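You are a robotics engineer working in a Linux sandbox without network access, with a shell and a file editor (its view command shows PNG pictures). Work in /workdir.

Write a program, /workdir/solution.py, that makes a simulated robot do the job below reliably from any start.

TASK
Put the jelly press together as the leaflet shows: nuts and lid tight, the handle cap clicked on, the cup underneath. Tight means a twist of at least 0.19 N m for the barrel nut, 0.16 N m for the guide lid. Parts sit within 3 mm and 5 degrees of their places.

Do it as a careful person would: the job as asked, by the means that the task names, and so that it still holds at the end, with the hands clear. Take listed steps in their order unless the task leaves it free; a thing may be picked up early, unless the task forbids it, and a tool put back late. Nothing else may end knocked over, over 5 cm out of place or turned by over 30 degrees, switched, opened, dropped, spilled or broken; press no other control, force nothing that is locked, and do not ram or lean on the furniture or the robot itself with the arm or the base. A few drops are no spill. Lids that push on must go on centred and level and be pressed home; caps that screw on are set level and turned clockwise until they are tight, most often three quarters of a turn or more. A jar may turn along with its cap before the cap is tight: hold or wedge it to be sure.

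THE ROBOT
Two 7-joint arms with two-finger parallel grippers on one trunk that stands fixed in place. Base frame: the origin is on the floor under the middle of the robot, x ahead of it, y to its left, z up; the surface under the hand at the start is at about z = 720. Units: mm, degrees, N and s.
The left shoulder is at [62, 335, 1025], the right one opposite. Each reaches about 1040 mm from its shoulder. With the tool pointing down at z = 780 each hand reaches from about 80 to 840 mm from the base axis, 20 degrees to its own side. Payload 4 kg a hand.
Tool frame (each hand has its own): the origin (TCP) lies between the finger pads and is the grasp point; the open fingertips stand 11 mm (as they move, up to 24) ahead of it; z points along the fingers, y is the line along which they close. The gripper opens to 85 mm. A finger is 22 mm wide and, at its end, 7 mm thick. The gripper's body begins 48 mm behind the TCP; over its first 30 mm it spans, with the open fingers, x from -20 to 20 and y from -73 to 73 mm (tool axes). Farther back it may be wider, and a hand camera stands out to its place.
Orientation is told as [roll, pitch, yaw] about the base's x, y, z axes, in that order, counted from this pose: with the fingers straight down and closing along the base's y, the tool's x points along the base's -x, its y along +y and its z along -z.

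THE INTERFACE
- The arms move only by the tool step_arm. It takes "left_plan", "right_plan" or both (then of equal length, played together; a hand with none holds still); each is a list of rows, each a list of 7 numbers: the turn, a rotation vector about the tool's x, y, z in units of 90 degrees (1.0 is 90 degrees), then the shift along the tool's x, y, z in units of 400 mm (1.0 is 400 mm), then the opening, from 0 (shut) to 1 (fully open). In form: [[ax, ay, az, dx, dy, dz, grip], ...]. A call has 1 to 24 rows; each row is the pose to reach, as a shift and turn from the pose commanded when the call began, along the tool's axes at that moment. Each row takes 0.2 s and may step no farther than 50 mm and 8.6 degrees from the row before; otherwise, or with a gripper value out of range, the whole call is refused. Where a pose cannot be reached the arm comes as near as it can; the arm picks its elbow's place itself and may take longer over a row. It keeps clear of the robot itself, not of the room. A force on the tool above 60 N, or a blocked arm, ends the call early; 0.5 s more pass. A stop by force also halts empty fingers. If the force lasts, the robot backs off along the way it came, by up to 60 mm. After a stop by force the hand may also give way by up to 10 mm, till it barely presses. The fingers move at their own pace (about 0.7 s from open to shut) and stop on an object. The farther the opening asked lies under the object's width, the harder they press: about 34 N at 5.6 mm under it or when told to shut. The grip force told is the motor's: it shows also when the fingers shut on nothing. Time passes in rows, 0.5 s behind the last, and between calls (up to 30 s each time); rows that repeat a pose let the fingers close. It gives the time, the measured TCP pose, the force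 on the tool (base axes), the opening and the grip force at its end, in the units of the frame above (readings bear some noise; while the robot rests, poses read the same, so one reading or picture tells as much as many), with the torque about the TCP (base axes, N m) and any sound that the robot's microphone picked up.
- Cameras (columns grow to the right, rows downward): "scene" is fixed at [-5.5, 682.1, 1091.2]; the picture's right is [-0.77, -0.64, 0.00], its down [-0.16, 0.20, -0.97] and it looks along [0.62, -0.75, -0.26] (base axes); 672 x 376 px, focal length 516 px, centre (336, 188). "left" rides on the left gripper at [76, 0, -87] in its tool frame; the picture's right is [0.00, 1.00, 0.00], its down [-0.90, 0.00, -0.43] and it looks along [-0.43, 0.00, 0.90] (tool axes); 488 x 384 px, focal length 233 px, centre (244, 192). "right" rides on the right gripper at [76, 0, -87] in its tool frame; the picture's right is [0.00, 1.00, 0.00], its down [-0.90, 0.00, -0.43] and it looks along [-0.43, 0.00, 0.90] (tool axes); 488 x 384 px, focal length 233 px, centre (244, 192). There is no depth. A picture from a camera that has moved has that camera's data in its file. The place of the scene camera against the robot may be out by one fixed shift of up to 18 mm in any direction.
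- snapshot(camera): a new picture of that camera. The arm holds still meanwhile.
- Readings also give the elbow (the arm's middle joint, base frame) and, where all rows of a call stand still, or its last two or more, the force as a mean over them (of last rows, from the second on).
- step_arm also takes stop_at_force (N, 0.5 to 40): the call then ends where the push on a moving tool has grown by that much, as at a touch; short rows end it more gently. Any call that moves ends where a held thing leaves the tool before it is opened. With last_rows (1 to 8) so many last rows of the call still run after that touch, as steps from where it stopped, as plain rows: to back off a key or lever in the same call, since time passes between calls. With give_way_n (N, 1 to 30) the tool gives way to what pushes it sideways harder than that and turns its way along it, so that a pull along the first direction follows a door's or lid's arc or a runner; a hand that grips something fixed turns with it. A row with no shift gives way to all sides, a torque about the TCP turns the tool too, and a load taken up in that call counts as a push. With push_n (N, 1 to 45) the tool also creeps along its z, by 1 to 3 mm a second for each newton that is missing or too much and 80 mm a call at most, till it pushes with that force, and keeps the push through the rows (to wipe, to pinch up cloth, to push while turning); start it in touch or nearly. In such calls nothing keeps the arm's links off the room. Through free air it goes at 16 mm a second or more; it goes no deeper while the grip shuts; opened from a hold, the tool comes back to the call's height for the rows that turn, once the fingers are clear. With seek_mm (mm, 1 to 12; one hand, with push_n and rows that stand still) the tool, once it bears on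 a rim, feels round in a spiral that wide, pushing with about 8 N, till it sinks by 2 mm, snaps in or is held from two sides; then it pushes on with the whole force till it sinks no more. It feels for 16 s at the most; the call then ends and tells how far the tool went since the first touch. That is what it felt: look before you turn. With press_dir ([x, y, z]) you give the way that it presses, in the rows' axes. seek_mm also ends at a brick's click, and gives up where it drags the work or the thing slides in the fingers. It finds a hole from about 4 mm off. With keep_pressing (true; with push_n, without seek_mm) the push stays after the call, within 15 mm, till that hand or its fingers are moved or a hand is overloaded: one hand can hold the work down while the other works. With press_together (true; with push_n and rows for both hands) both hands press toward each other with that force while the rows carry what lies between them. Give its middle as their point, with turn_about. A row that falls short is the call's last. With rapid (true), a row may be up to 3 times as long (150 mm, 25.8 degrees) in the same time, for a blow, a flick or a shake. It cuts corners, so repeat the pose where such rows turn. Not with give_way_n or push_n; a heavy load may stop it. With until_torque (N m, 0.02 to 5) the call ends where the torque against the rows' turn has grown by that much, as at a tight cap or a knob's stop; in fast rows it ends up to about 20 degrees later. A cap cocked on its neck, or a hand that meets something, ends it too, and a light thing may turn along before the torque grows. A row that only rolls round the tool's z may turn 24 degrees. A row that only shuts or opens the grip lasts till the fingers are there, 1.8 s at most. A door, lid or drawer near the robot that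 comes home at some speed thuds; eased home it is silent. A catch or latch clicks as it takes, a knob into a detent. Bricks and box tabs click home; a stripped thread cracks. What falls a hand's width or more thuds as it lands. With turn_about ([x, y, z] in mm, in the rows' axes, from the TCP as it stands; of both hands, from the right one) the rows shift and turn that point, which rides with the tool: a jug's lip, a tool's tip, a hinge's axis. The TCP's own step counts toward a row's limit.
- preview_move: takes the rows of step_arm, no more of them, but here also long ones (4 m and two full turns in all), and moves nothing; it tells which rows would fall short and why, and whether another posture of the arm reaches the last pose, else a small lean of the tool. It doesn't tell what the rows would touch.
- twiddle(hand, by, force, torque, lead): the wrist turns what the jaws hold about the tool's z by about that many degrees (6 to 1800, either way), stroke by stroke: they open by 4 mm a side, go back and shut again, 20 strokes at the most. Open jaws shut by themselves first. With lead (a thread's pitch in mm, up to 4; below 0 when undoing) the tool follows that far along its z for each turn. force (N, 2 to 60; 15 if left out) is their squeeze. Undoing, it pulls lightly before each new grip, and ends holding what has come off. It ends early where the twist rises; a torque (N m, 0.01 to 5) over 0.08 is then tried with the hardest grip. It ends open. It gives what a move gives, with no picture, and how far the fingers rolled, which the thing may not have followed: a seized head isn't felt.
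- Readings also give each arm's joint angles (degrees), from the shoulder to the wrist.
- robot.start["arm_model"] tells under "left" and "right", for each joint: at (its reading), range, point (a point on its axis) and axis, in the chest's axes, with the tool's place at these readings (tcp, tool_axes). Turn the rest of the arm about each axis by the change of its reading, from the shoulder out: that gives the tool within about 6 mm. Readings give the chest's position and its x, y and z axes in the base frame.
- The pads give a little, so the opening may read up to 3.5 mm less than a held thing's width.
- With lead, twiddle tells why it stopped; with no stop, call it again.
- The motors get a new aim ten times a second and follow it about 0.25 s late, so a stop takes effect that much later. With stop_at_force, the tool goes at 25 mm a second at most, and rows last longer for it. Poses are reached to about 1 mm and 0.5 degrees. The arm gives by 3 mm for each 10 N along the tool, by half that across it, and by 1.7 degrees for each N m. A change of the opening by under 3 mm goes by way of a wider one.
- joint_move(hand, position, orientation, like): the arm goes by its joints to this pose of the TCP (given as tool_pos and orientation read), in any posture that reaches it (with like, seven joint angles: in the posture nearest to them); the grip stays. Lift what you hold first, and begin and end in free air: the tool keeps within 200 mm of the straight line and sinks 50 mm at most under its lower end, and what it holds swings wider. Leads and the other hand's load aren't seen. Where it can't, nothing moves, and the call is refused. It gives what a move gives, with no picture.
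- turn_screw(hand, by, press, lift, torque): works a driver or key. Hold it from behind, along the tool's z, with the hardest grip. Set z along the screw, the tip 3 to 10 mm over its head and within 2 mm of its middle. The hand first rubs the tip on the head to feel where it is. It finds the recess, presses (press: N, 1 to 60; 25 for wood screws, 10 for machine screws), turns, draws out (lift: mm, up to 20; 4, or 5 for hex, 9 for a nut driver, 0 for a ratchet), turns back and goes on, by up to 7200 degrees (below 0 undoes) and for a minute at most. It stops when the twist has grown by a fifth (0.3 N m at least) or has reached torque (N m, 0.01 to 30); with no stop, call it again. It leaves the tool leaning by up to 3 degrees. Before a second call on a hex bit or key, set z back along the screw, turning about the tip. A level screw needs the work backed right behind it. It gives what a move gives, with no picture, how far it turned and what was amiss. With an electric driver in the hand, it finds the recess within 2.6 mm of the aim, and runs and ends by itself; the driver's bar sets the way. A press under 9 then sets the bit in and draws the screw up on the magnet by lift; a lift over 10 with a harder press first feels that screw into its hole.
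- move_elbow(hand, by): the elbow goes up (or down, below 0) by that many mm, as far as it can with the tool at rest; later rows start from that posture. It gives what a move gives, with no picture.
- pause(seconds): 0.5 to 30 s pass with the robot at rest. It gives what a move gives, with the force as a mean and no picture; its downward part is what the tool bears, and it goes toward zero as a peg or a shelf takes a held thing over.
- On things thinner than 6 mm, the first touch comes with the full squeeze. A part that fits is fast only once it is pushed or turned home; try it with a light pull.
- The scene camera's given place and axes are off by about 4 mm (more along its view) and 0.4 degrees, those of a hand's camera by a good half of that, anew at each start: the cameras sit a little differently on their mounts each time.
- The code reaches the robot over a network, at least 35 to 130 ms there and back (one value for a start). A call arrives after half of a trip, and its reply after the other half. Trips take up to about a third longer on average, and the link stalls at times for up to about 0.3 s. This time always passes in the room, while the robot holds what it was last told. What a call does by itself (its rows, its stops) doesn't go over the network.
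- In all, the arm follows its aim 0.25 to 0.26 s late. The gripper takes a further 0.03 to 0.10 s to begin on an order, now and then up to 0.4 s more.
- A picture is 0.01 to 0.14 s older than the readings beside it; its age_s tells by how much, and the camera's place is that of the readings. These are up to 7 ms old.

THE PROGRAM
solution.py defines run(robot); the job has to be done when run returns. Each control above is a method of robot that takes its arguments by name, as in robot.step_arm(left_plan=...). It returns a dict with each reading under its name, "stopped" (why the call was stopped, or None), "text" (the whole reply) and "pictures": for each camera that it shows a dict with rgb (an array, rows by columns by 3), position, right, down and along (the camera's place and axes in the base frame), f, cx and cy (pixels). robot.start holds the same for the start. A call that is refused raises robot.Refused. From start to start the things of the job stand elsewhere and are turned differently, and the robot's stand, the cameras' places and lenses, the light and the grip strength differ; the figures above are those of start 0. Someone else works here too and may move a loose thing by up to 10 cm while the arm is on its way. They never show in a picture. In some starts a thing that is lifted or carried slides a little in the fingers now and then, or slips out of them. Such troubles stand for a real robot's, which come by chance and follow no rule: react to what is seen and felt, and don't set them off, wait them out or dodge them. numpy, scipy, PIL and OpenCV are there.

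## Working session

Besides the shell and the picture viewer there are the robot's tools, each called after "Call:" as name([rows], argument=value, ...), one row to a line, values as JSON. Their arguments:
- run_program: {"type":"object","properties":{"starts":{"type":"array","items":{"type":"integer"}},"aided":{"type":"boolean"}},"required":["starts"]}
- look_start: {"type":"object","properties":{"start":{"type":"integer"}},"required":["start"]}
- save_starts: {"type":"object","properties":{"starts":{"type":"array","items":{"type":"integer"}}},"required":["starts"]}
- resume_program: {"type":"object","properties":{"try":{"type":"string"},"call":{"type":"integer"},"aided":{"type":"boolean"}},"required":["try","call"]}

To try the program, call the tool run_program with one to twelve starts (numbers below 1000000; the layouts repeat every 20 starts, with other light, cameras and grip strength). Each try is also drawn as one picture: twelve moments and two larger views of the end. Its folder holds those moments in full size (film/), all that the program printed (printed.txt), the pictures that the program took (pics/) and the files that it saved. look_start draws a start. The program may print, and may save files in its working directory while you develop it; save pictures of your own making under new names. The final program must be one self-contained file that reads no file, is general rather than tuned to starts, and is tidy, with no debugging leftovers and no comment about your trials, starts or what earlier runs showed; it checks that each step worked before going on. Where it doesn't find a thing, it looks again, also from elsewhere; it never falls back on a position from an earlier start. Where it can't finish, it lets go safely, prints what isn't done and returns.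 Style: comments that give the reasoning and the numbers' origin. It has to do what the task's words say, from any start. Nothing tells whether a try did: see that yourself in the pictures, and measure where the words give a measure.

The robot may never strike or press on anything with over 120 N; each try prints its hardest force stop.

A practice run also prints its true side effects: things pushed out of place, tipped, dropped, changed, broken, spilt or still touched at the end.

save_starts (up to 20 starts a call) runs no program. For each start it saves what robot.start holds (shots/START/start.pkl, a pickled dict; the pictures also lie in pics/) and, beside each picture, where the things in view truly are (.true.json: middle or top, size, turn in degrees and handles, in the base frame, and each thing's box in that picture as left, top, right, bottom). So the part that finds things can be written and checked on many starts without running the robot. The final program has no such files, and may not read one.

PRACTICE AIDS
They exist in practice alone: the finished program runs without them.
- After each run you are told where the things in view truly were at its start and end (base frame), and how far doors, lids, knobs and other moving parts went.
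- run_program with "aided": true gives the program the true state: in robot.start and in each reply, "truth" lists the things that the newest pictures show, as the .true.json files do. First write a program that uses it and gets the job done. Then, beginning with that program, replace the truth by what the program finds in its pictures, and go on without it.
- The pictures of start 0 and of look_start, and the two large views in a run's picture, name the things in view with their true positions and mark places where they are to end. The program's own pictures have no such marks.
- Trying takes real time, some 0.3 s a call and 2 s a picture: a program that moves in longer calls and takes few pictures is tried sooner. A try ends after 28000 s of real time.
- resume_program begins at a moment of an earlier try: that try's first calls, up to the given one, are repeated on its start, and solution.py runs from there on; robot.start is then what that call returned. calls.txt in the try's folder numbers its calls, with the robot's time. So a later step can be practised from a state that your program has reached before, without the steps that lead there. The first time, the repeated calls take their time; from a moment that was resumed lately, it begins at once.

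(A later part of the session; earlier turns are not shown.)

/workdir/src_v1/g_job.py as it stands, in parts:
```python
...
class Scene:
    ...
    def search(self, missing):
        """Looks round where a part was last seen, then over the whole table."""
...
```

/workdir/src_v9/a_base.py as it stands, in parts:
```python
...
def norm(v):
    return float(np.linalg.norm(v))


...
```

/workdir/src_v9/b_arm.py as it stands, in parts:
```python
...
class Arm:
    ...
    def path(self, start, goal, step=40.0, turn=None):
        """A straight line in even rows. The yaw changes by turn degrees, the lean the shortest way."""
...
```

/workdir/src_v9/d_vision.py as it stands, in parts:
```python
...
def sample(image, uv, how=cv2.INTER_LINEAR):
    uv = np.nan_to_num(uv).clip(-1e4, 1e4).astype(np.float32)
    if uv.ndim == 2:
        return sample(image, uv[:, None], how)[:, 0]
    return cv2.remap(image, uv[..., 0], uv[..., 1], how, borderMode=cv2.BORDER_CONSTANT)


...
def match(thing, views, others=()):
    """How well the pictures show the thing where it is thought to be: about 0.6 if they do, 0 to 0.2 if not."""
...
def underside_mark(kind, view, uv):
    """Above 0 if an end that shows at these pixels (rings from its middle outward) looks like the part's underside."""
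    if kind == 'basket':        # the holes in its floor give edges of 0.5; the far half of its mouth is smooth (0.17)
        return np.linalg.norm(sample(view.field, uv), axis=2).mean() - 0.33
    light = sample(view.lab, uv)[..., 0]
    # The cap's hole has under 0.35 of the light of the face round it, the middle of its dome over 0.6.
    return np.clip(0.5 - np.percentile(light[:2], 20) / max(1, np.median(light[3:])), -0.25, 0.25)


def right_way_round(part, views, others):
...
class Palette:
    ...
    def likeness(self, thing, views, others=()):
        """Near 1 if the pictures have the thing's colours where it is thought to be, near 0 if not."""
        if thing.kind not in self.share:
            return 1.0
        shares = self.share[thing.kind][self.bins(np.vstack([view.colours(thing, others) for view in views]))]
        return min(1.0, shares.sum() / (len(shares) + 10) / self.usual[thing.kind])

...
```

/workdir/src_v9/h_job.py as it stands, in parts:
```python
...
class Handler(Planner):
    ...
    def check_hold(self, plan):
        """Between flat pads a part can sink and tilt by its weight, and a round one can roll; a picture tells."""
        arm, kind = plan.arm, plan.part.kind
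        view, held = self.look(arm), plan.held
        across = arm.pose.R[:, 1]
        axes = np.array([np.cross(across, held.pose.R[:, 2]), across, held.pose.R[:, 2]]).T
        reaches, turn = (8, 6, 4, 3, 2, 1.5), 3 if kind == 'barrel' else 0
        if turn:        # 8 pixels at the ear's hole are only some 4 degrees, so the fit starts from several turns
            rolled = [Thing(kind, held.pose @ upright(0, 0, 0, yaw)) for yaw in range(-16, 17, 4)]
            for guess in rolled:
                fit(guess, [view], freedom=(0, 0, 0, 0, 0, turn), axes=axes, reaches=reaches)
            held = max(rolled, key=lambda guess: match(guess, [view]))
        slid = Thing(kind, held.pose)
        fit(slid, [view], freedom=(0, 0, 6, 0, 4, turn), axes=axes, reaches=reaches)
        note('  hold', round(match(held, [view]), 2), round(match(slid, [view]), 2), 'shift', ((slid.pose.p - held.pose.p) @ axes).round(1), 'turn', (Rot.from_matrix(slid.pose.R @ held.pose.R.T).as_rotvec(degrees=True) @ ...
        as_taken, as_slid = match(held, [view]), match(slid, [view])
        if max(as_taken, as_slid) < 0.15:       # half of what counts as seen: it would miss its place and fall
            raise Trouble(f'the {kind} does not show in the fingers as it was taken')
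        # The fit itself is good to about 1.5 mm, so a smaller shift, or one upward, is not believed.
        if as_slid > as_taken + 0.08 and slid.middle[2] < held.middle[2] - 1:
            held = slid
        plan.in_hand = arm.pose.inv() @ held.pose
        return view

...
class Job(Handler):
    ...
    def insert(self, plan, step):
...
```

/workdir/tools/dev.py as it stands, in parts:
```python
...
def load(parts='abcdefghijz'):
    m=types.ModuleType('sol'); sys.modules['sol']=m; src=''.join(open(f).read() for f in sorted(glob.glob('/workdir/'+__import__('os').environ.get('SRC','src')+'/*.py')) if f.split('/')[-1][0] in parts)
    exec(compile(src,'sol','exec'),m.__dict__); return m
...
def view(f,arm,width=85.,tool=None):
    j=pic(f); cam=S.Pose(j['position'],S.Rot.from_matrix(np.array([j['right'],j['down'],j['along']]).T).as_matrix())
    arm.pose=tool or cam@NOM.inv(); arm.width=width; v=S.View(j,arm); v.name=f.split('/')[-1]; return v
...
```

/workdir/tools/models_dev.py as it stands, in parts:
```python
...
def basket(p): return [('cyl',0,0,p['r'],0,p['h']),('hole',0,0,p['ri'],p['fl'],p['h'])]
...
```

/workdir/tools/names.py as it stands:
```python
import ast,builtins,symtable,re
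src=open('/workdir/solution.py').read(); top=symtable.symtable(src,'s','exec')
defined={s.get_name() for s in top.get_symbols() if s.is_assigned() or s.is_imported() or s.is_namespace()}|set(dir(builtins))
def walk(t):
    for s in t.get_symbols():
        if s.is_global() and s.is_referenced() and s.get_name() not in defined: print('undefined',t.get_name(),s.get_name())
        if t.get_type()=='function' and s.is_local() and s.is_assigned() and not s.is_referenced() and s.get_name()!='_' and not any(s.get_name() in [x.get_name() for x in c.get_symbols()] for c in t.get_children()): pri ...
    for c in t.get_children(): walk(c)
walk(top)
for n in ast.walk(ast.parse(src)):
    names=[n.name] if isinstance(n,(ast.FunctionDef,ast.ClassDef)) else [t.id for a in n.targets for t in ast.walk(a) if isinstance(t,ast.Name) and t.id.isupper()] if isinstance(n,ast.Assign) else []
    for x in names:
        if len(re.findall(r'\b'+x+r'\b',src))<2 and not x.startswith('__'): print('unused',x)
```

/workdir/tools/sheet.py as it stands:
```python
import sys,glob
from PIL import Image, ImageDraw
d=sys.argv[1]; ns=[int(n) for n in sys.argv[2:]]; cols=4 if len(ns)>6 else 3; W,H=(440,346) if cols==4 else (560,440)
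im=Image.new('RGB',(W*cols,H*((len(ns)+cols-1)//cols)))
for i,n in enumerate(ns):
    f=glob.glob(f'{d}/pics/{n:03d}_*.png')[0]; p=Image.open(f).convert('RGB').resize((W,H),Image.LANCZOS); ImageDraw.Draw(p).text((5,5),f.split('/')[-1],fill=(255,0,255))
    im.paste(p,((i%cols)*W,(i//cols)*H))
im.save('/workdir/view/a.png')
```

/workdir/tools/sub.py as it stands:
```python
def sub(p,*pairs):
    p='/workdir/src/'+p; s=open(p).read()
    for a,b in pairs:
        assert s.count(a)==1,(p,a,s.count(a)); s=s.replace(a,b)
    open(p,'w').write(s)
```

View /workdir/view/a.png

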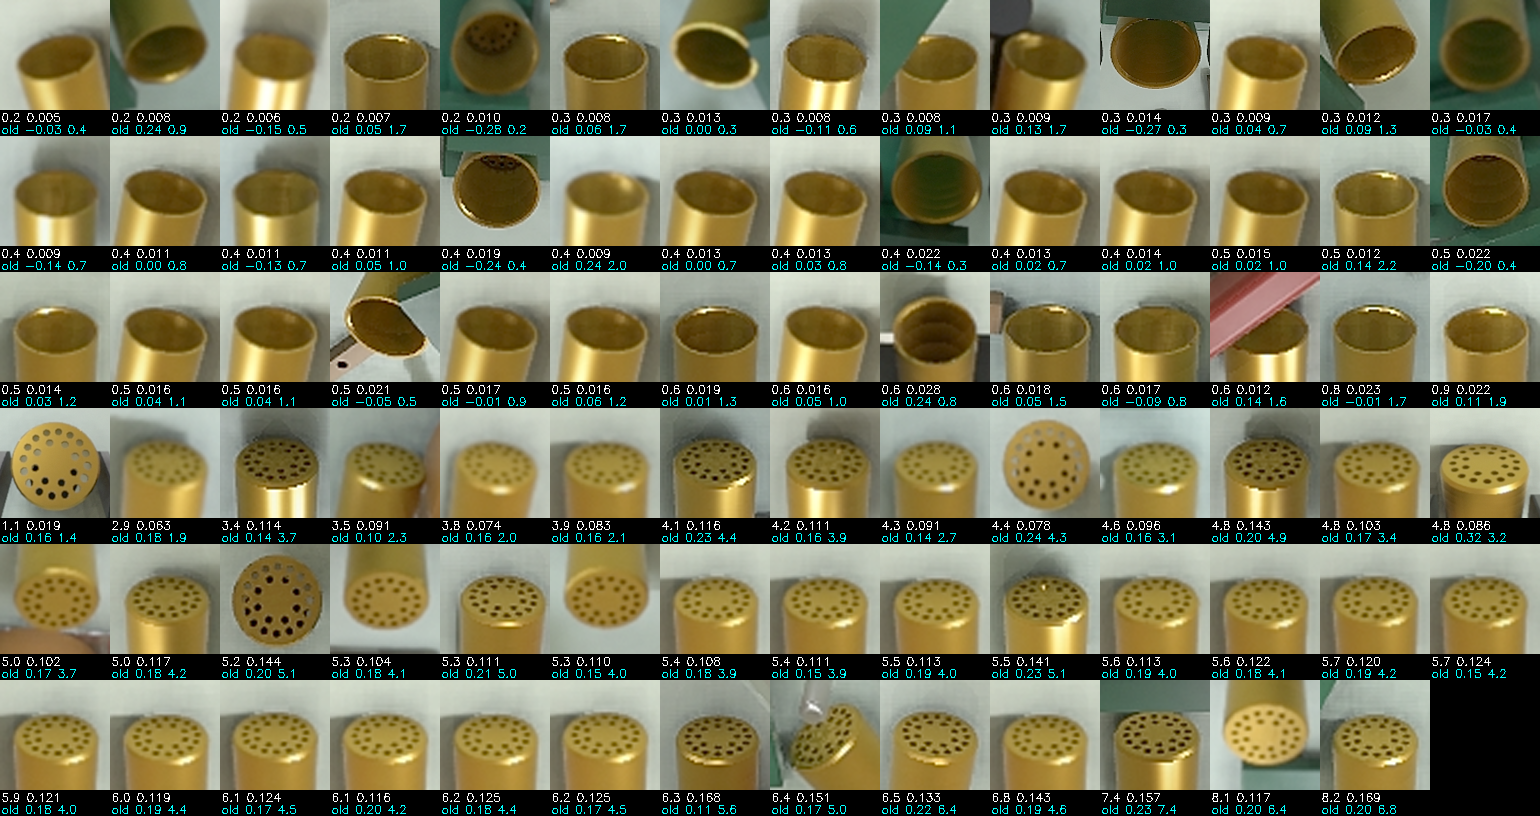

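```bash
cd /workdir && export OMP_NUM_THREADS=1 OPENBLAS_NUM_THREADS=1; python3 - <<'E'
import glob,re,numpy as np,collections
D=collections.defaultdict(list)
for f in glob.glob('runs/0[23]*/log.txt'):
    for l in open(f):
        m=re.search(r'seated (\w+) (\S+) like (\S+)',l)
        if m and float(m[2])>.3: D[m[1]].append(float(m[3]))
for k,v in D.items(): print(k,len(v),sorted(v)[:8])
import sys; sys.path.insert(0,'tools')
from sub import sub
sub('d_vision.py',
("""    if kind == 'basket':        # the holes in its floor give edges of 0.5; the far half of its mouth is smooth (0.17)
        return np.linalg.norm(sample(view.field, uv), axis=2).mean() - 0.33
""",
"""    if kind == 'basket':
        # The holes in its floor are small dark spots, which take 3 or more units of light on average.
        # The far half of its mouth has shades and glints, but such spots take under 1 there.
        smooth = cv2.GaussianBlur(view.lab[..., 0], (0, 0), 0.5)
        spots = cv2.morphologyEx(smooth, cv2.MORPH_BLACKHAT, np.ones((5, 5), np.uint8))
        return np.clip((sample(spots, uv).mean() - 1.6) / 5, -0.25, 0.25)
"""))
sub('h_job.py',
("""        as_taken, as_slid = match(held, [view]), match(slid, [view])
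""",
"""        # The round rims on the press beneath can pass for the part's own, so its colours have to be there too.
        as_taken, as_slid = (match(guess, [view]) * math.sqrt(self.palette.likeness(guess, [view]))
                             for guess in (held, slid))
"""))
E
python3 - <<'E'
import pickle
O=pickle.load(open('/tmp/h1.pkl','rb'))+pickle.load(open('/tmp/h2.pkl','rb'))
ch=[o for o in O if (o['slid']>o['taken']+.08)!=(o['slid']*o['ls']**.5>o['taken']*o['lt']**.5+.08) and o['sink']<-1]
print(len(O),'decisions changed:',[(o['kind'],round(o['taken'],2),round(o['slid'],2),round(o['lt'],2),round(o['ls'],2),round(o['sink'],1)) for o in ch])
E
python3 tools/sheet.py runs/034_start165 310 321 330 336 366 $(ls runs/034_start165/pics/*.png | xargs -n1 basename | cut -d_ -f1 | sort -n | awk '$1>366' | head -1)
```

```text
barrel 63 [0.43, 0.45, 0.45, 0.54, 0.55, 0.56, 0.56, 0.57]
nut 183 [0.84, 0.84, 0.87, 0.89, 0.89, 0.89, 0.89, 0.89]
basket 70 [0.0, 0.0, 0.0, 0.0, 0.0, 0.0, 0.0, 0.0]
plunger 44 [0.09, 0.11, 0.12, 0.12, 0.13, 0.13, 0.13, 0.14]
lid 82 [0.83, 0.88, 0.88, 0.88, 0.88, 0.88, 0.89, 0.89]
bar 75 [0.7, 0.7, 0.75, 0.76, 0.77, 0.77, 0.77, 0.78]
cap 73 [0.66, 0.78, 0.79, 0.85, 0.88, 0.89, 0.9, 0.9]
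cup 73 [0.52, 0.55, 0.56, 0.57, 0.58, 0.58, 0.61, 0.61]
428 decisions changed: []
```

View /workdir/view/a.png

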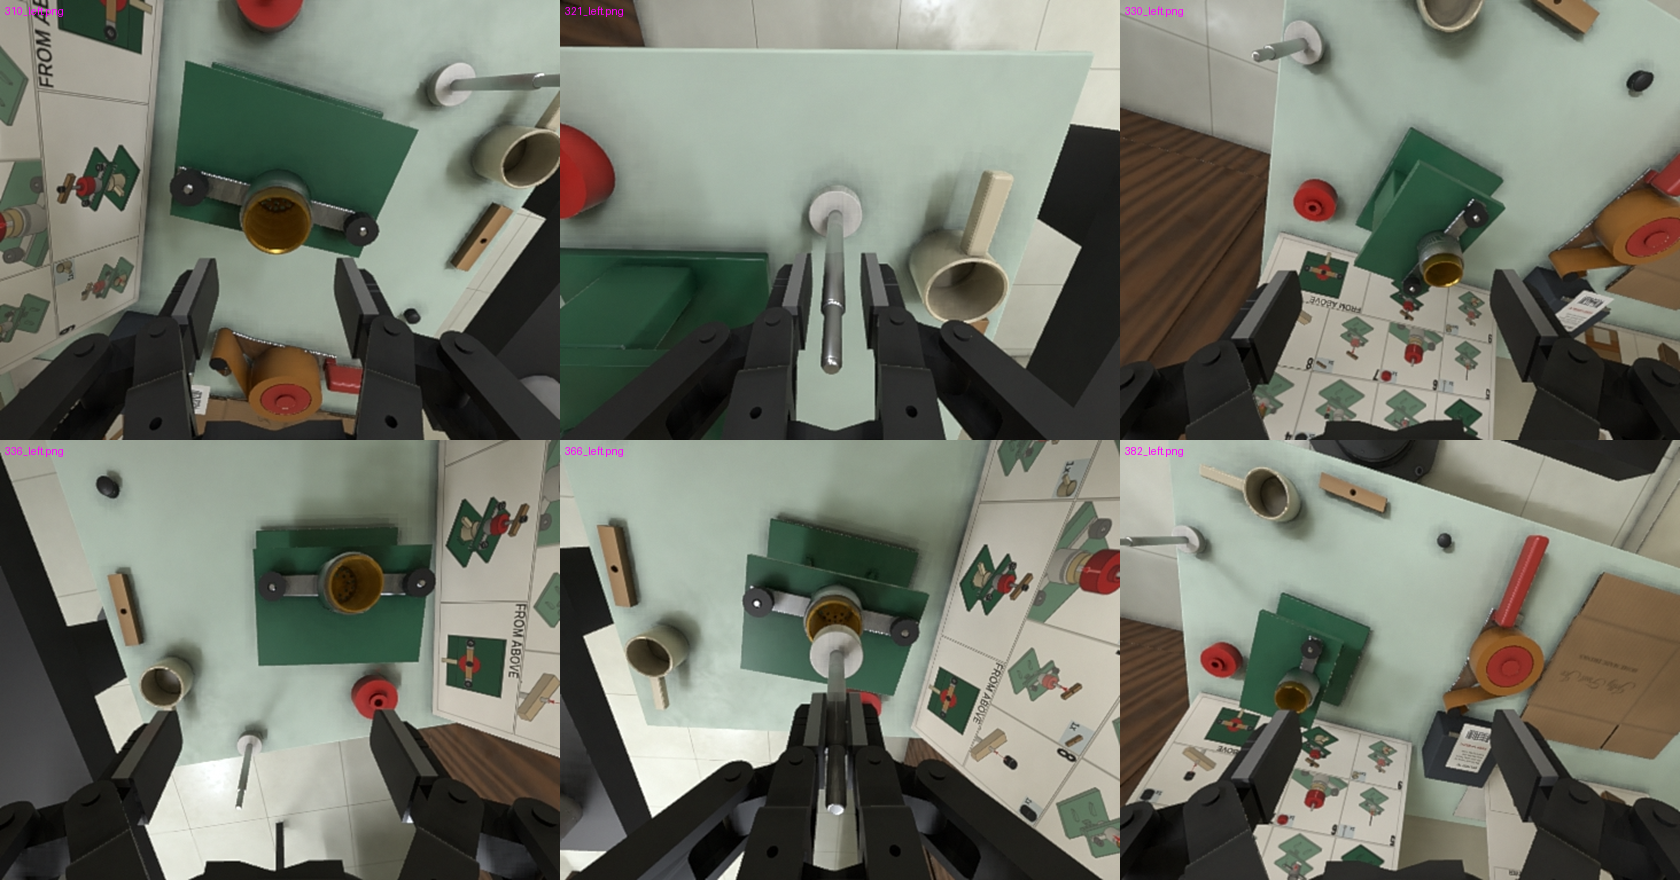

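```bash
cd /workdir && grep -n -B22 -A12 "coloured = " src/h_job.py
```

```text
301-
302-
303-# ---------------------------------------------------------------- the job
304-
305-class Job(Handler):
306-    def __init__(self, robot):
307-        super().__init__(robot)
308-        self.done = 0           # how many of the steps are finished
309-        self.turns = 0.0        # how far the part of the present step has been screwed down
310-
311-    def seated(self, step, views, but=None):
312-        """The step's part if the views show it in its place, else None. The cup has play along its rails, and
313-        the bar and the barrel may be turned any way."""
314-        others, cup = self.things(but), step.kind == 'cup'
315-        tries = itertools.product({step.seat, step.rests or step.seat}, (0, -3, -6, -9) if cup else (0,),
316-                                  range(0, 180, {'bar': 15, 'barrel': 5}.get(step.kind, 180)))
317-        guesses = [Thing(step.kind, step.place(self.stand.pose, z) @ upright(0, y, 0, yaw)) for z, y, yaw in tries]
318-        for guess in guesses:
319-            fit(guess, views, others, (0.3, 3 if cup else 0.3, 0.3, 0, 0, 10), self.stand.pose.R, reaches=(4, 2.5, 1.5))
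320-        seen = max(guesses, key=lambda guess: match(guess, views, others))
321-        note('  seated', step.kind, round(match(seen, views, others), 2), 'like', round(self.palette.likeness(seen, views, others), 2), self.stand.pose.into(seen.pose.p).round(1), round(wrap(seen.pose.yaw - self.stand.pose.yaw), 1), off_truth(seen))  #D
322-        # The empty barrel's edges can pass for the basket's, so that has to show its colour too.
323:        coloured = step.kind != 'basket' or self.palette.likeness(seen, views, others) > 0.3
324-        return seen if coloured and match(seen, views, others) > 0.3 else None
325-
326-    def beside_studs(self, seen):
327-        """The barrel sinks just as deep with its ears beside the studs. That takes a turn of 10 degrees or more
328-        (8.4 + 3 mm at 65), while with the studs in the ears' holes it has under 1."""
329-        return seen.kind == 'barrel' and abs(wrap(2 * (seen.pose.yaw - self.stand.pose.yaw)) / 2) > 5
330-
331-    def take_stock(self):
332-        """Looks round where a part went missing, then round the stand, then farther out, where it may have rolled."""
333-        if self.surveyed:
334-            self.settle_doubt()
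335-        if not self.surveyed or self.missing():
```

```bash
cd /workdir && export OMP_NUM_THREADS=1 OPENBLAS_NUM_THREADS=1 && python3 - <<'E'
import sys
sys.path.insert(0,'tools')
from sub import sub
sub('h_job.py',("""        # The empty barrel's edges can pass for the basket's, so that has to show its colour too.
        coloured = step.kind != 'basket' or self.palette.likeness(seen, views, others) > 0.3
""","""        # The edges of the press can pass for those of a part that isn't there, so the part has to show its colour
        # too. Only the plunger can't: all but its rod is sunk in the basket.
        coloured = step.kind == 'plunger' or self.palette.likeness(seen, views, others) > 0.3
"""))
E
python3 build.py final; grep -n -E "note\(|#D|open\(|pickle|truth" solution.py; awk 'length>120' solution.py; python3 -c "import ast;ast.parse(open('solution.py').read())"; python3 tools/names.py solution.py 2>&1 | head -20; wc -l solution.py; diff old/solution_v9_final.py solution.py; grep -n "seated(" solution.py
```

```text
1919 lines
unused local previews count
unused local finger_pieces depth
unused local finger_pieces side
unused local right_way_round knurl
unused local right_way_round collar
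unused local upright_holds skew_cost
unused local find_first overhead
unused local spare_ways spot
unused local plan_room count
unused local insert stood
unused local adjust grasps
unused local adjust held
unused run
1919 solution.py
622,623c622,627
<     if kind == 'basket':        # the holes in its floor give edges of 0.5; the far half of its mouth is smooth (0.17)
<         return np.linalg.norm(sample(view.field, uv), axis=2).mean() - 0.33
---
>     if kind == 'basket':
>         # The holes in its floor are small dark spots, which take 3 or more units of light on average.
>         # The far half of its mouth has shades and glints, but such spots take under 1 there.
>         smooth = cv2.GaussianBlur(view.lab[..., 0], (0, 0), 0.5)
>         spots = cv2.morphologyEx(smooth, cv2.MORPH_BLACKHAT, np.ones((5, 5), np.uint8))
>         return np.clip((sample(spots, uv).mean() - 1.6) / 5, -0.25, 0.25)
1569c1573,1575
<         as_taken, as_slid = match(held, [view]), match(slid, [view])
---
>         # The round rims on the press beneath can pass for the part's own, so its colours have to be there too.
>         as_taken, as_slid = (match(guess, [view]) * math.sqrt(self.palette.likeness(guess, [view]))
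>                              for guess in (held, slid))
1659,1660c1665,1667
<         # The empty barrel's edges can pass for the basket's, so that has to show its colour too.
<         coloured = step.kind != 'basket' or self.palette.likeness(seen, views, others) > 0.3
---
>         # The edges of the press can pass for those of a part that isn't there, so the part has to show its colour
>         # too. Only the plunger can't: all but its rod is sunk in the basket.
>         coloured = step.kind == 'plunger' or self.palette.likeness(seen, views, others) > 0.3
1655:    def seated(self, step, views, but=None):
1707:        seen = len(self.built) == self.done and step.kind in self.missing() and self.seated(step, views)
1776:        seen = self.seated(step, [self.look(plan.arm)], but=self.built[-1])
1867:                seen = self.seated(step, views, but=thing)
```

```bash
cd /workdir && cp -r src src_v10; cp solution.py old/solution_v10_final.py
```

```text
(no output)
```

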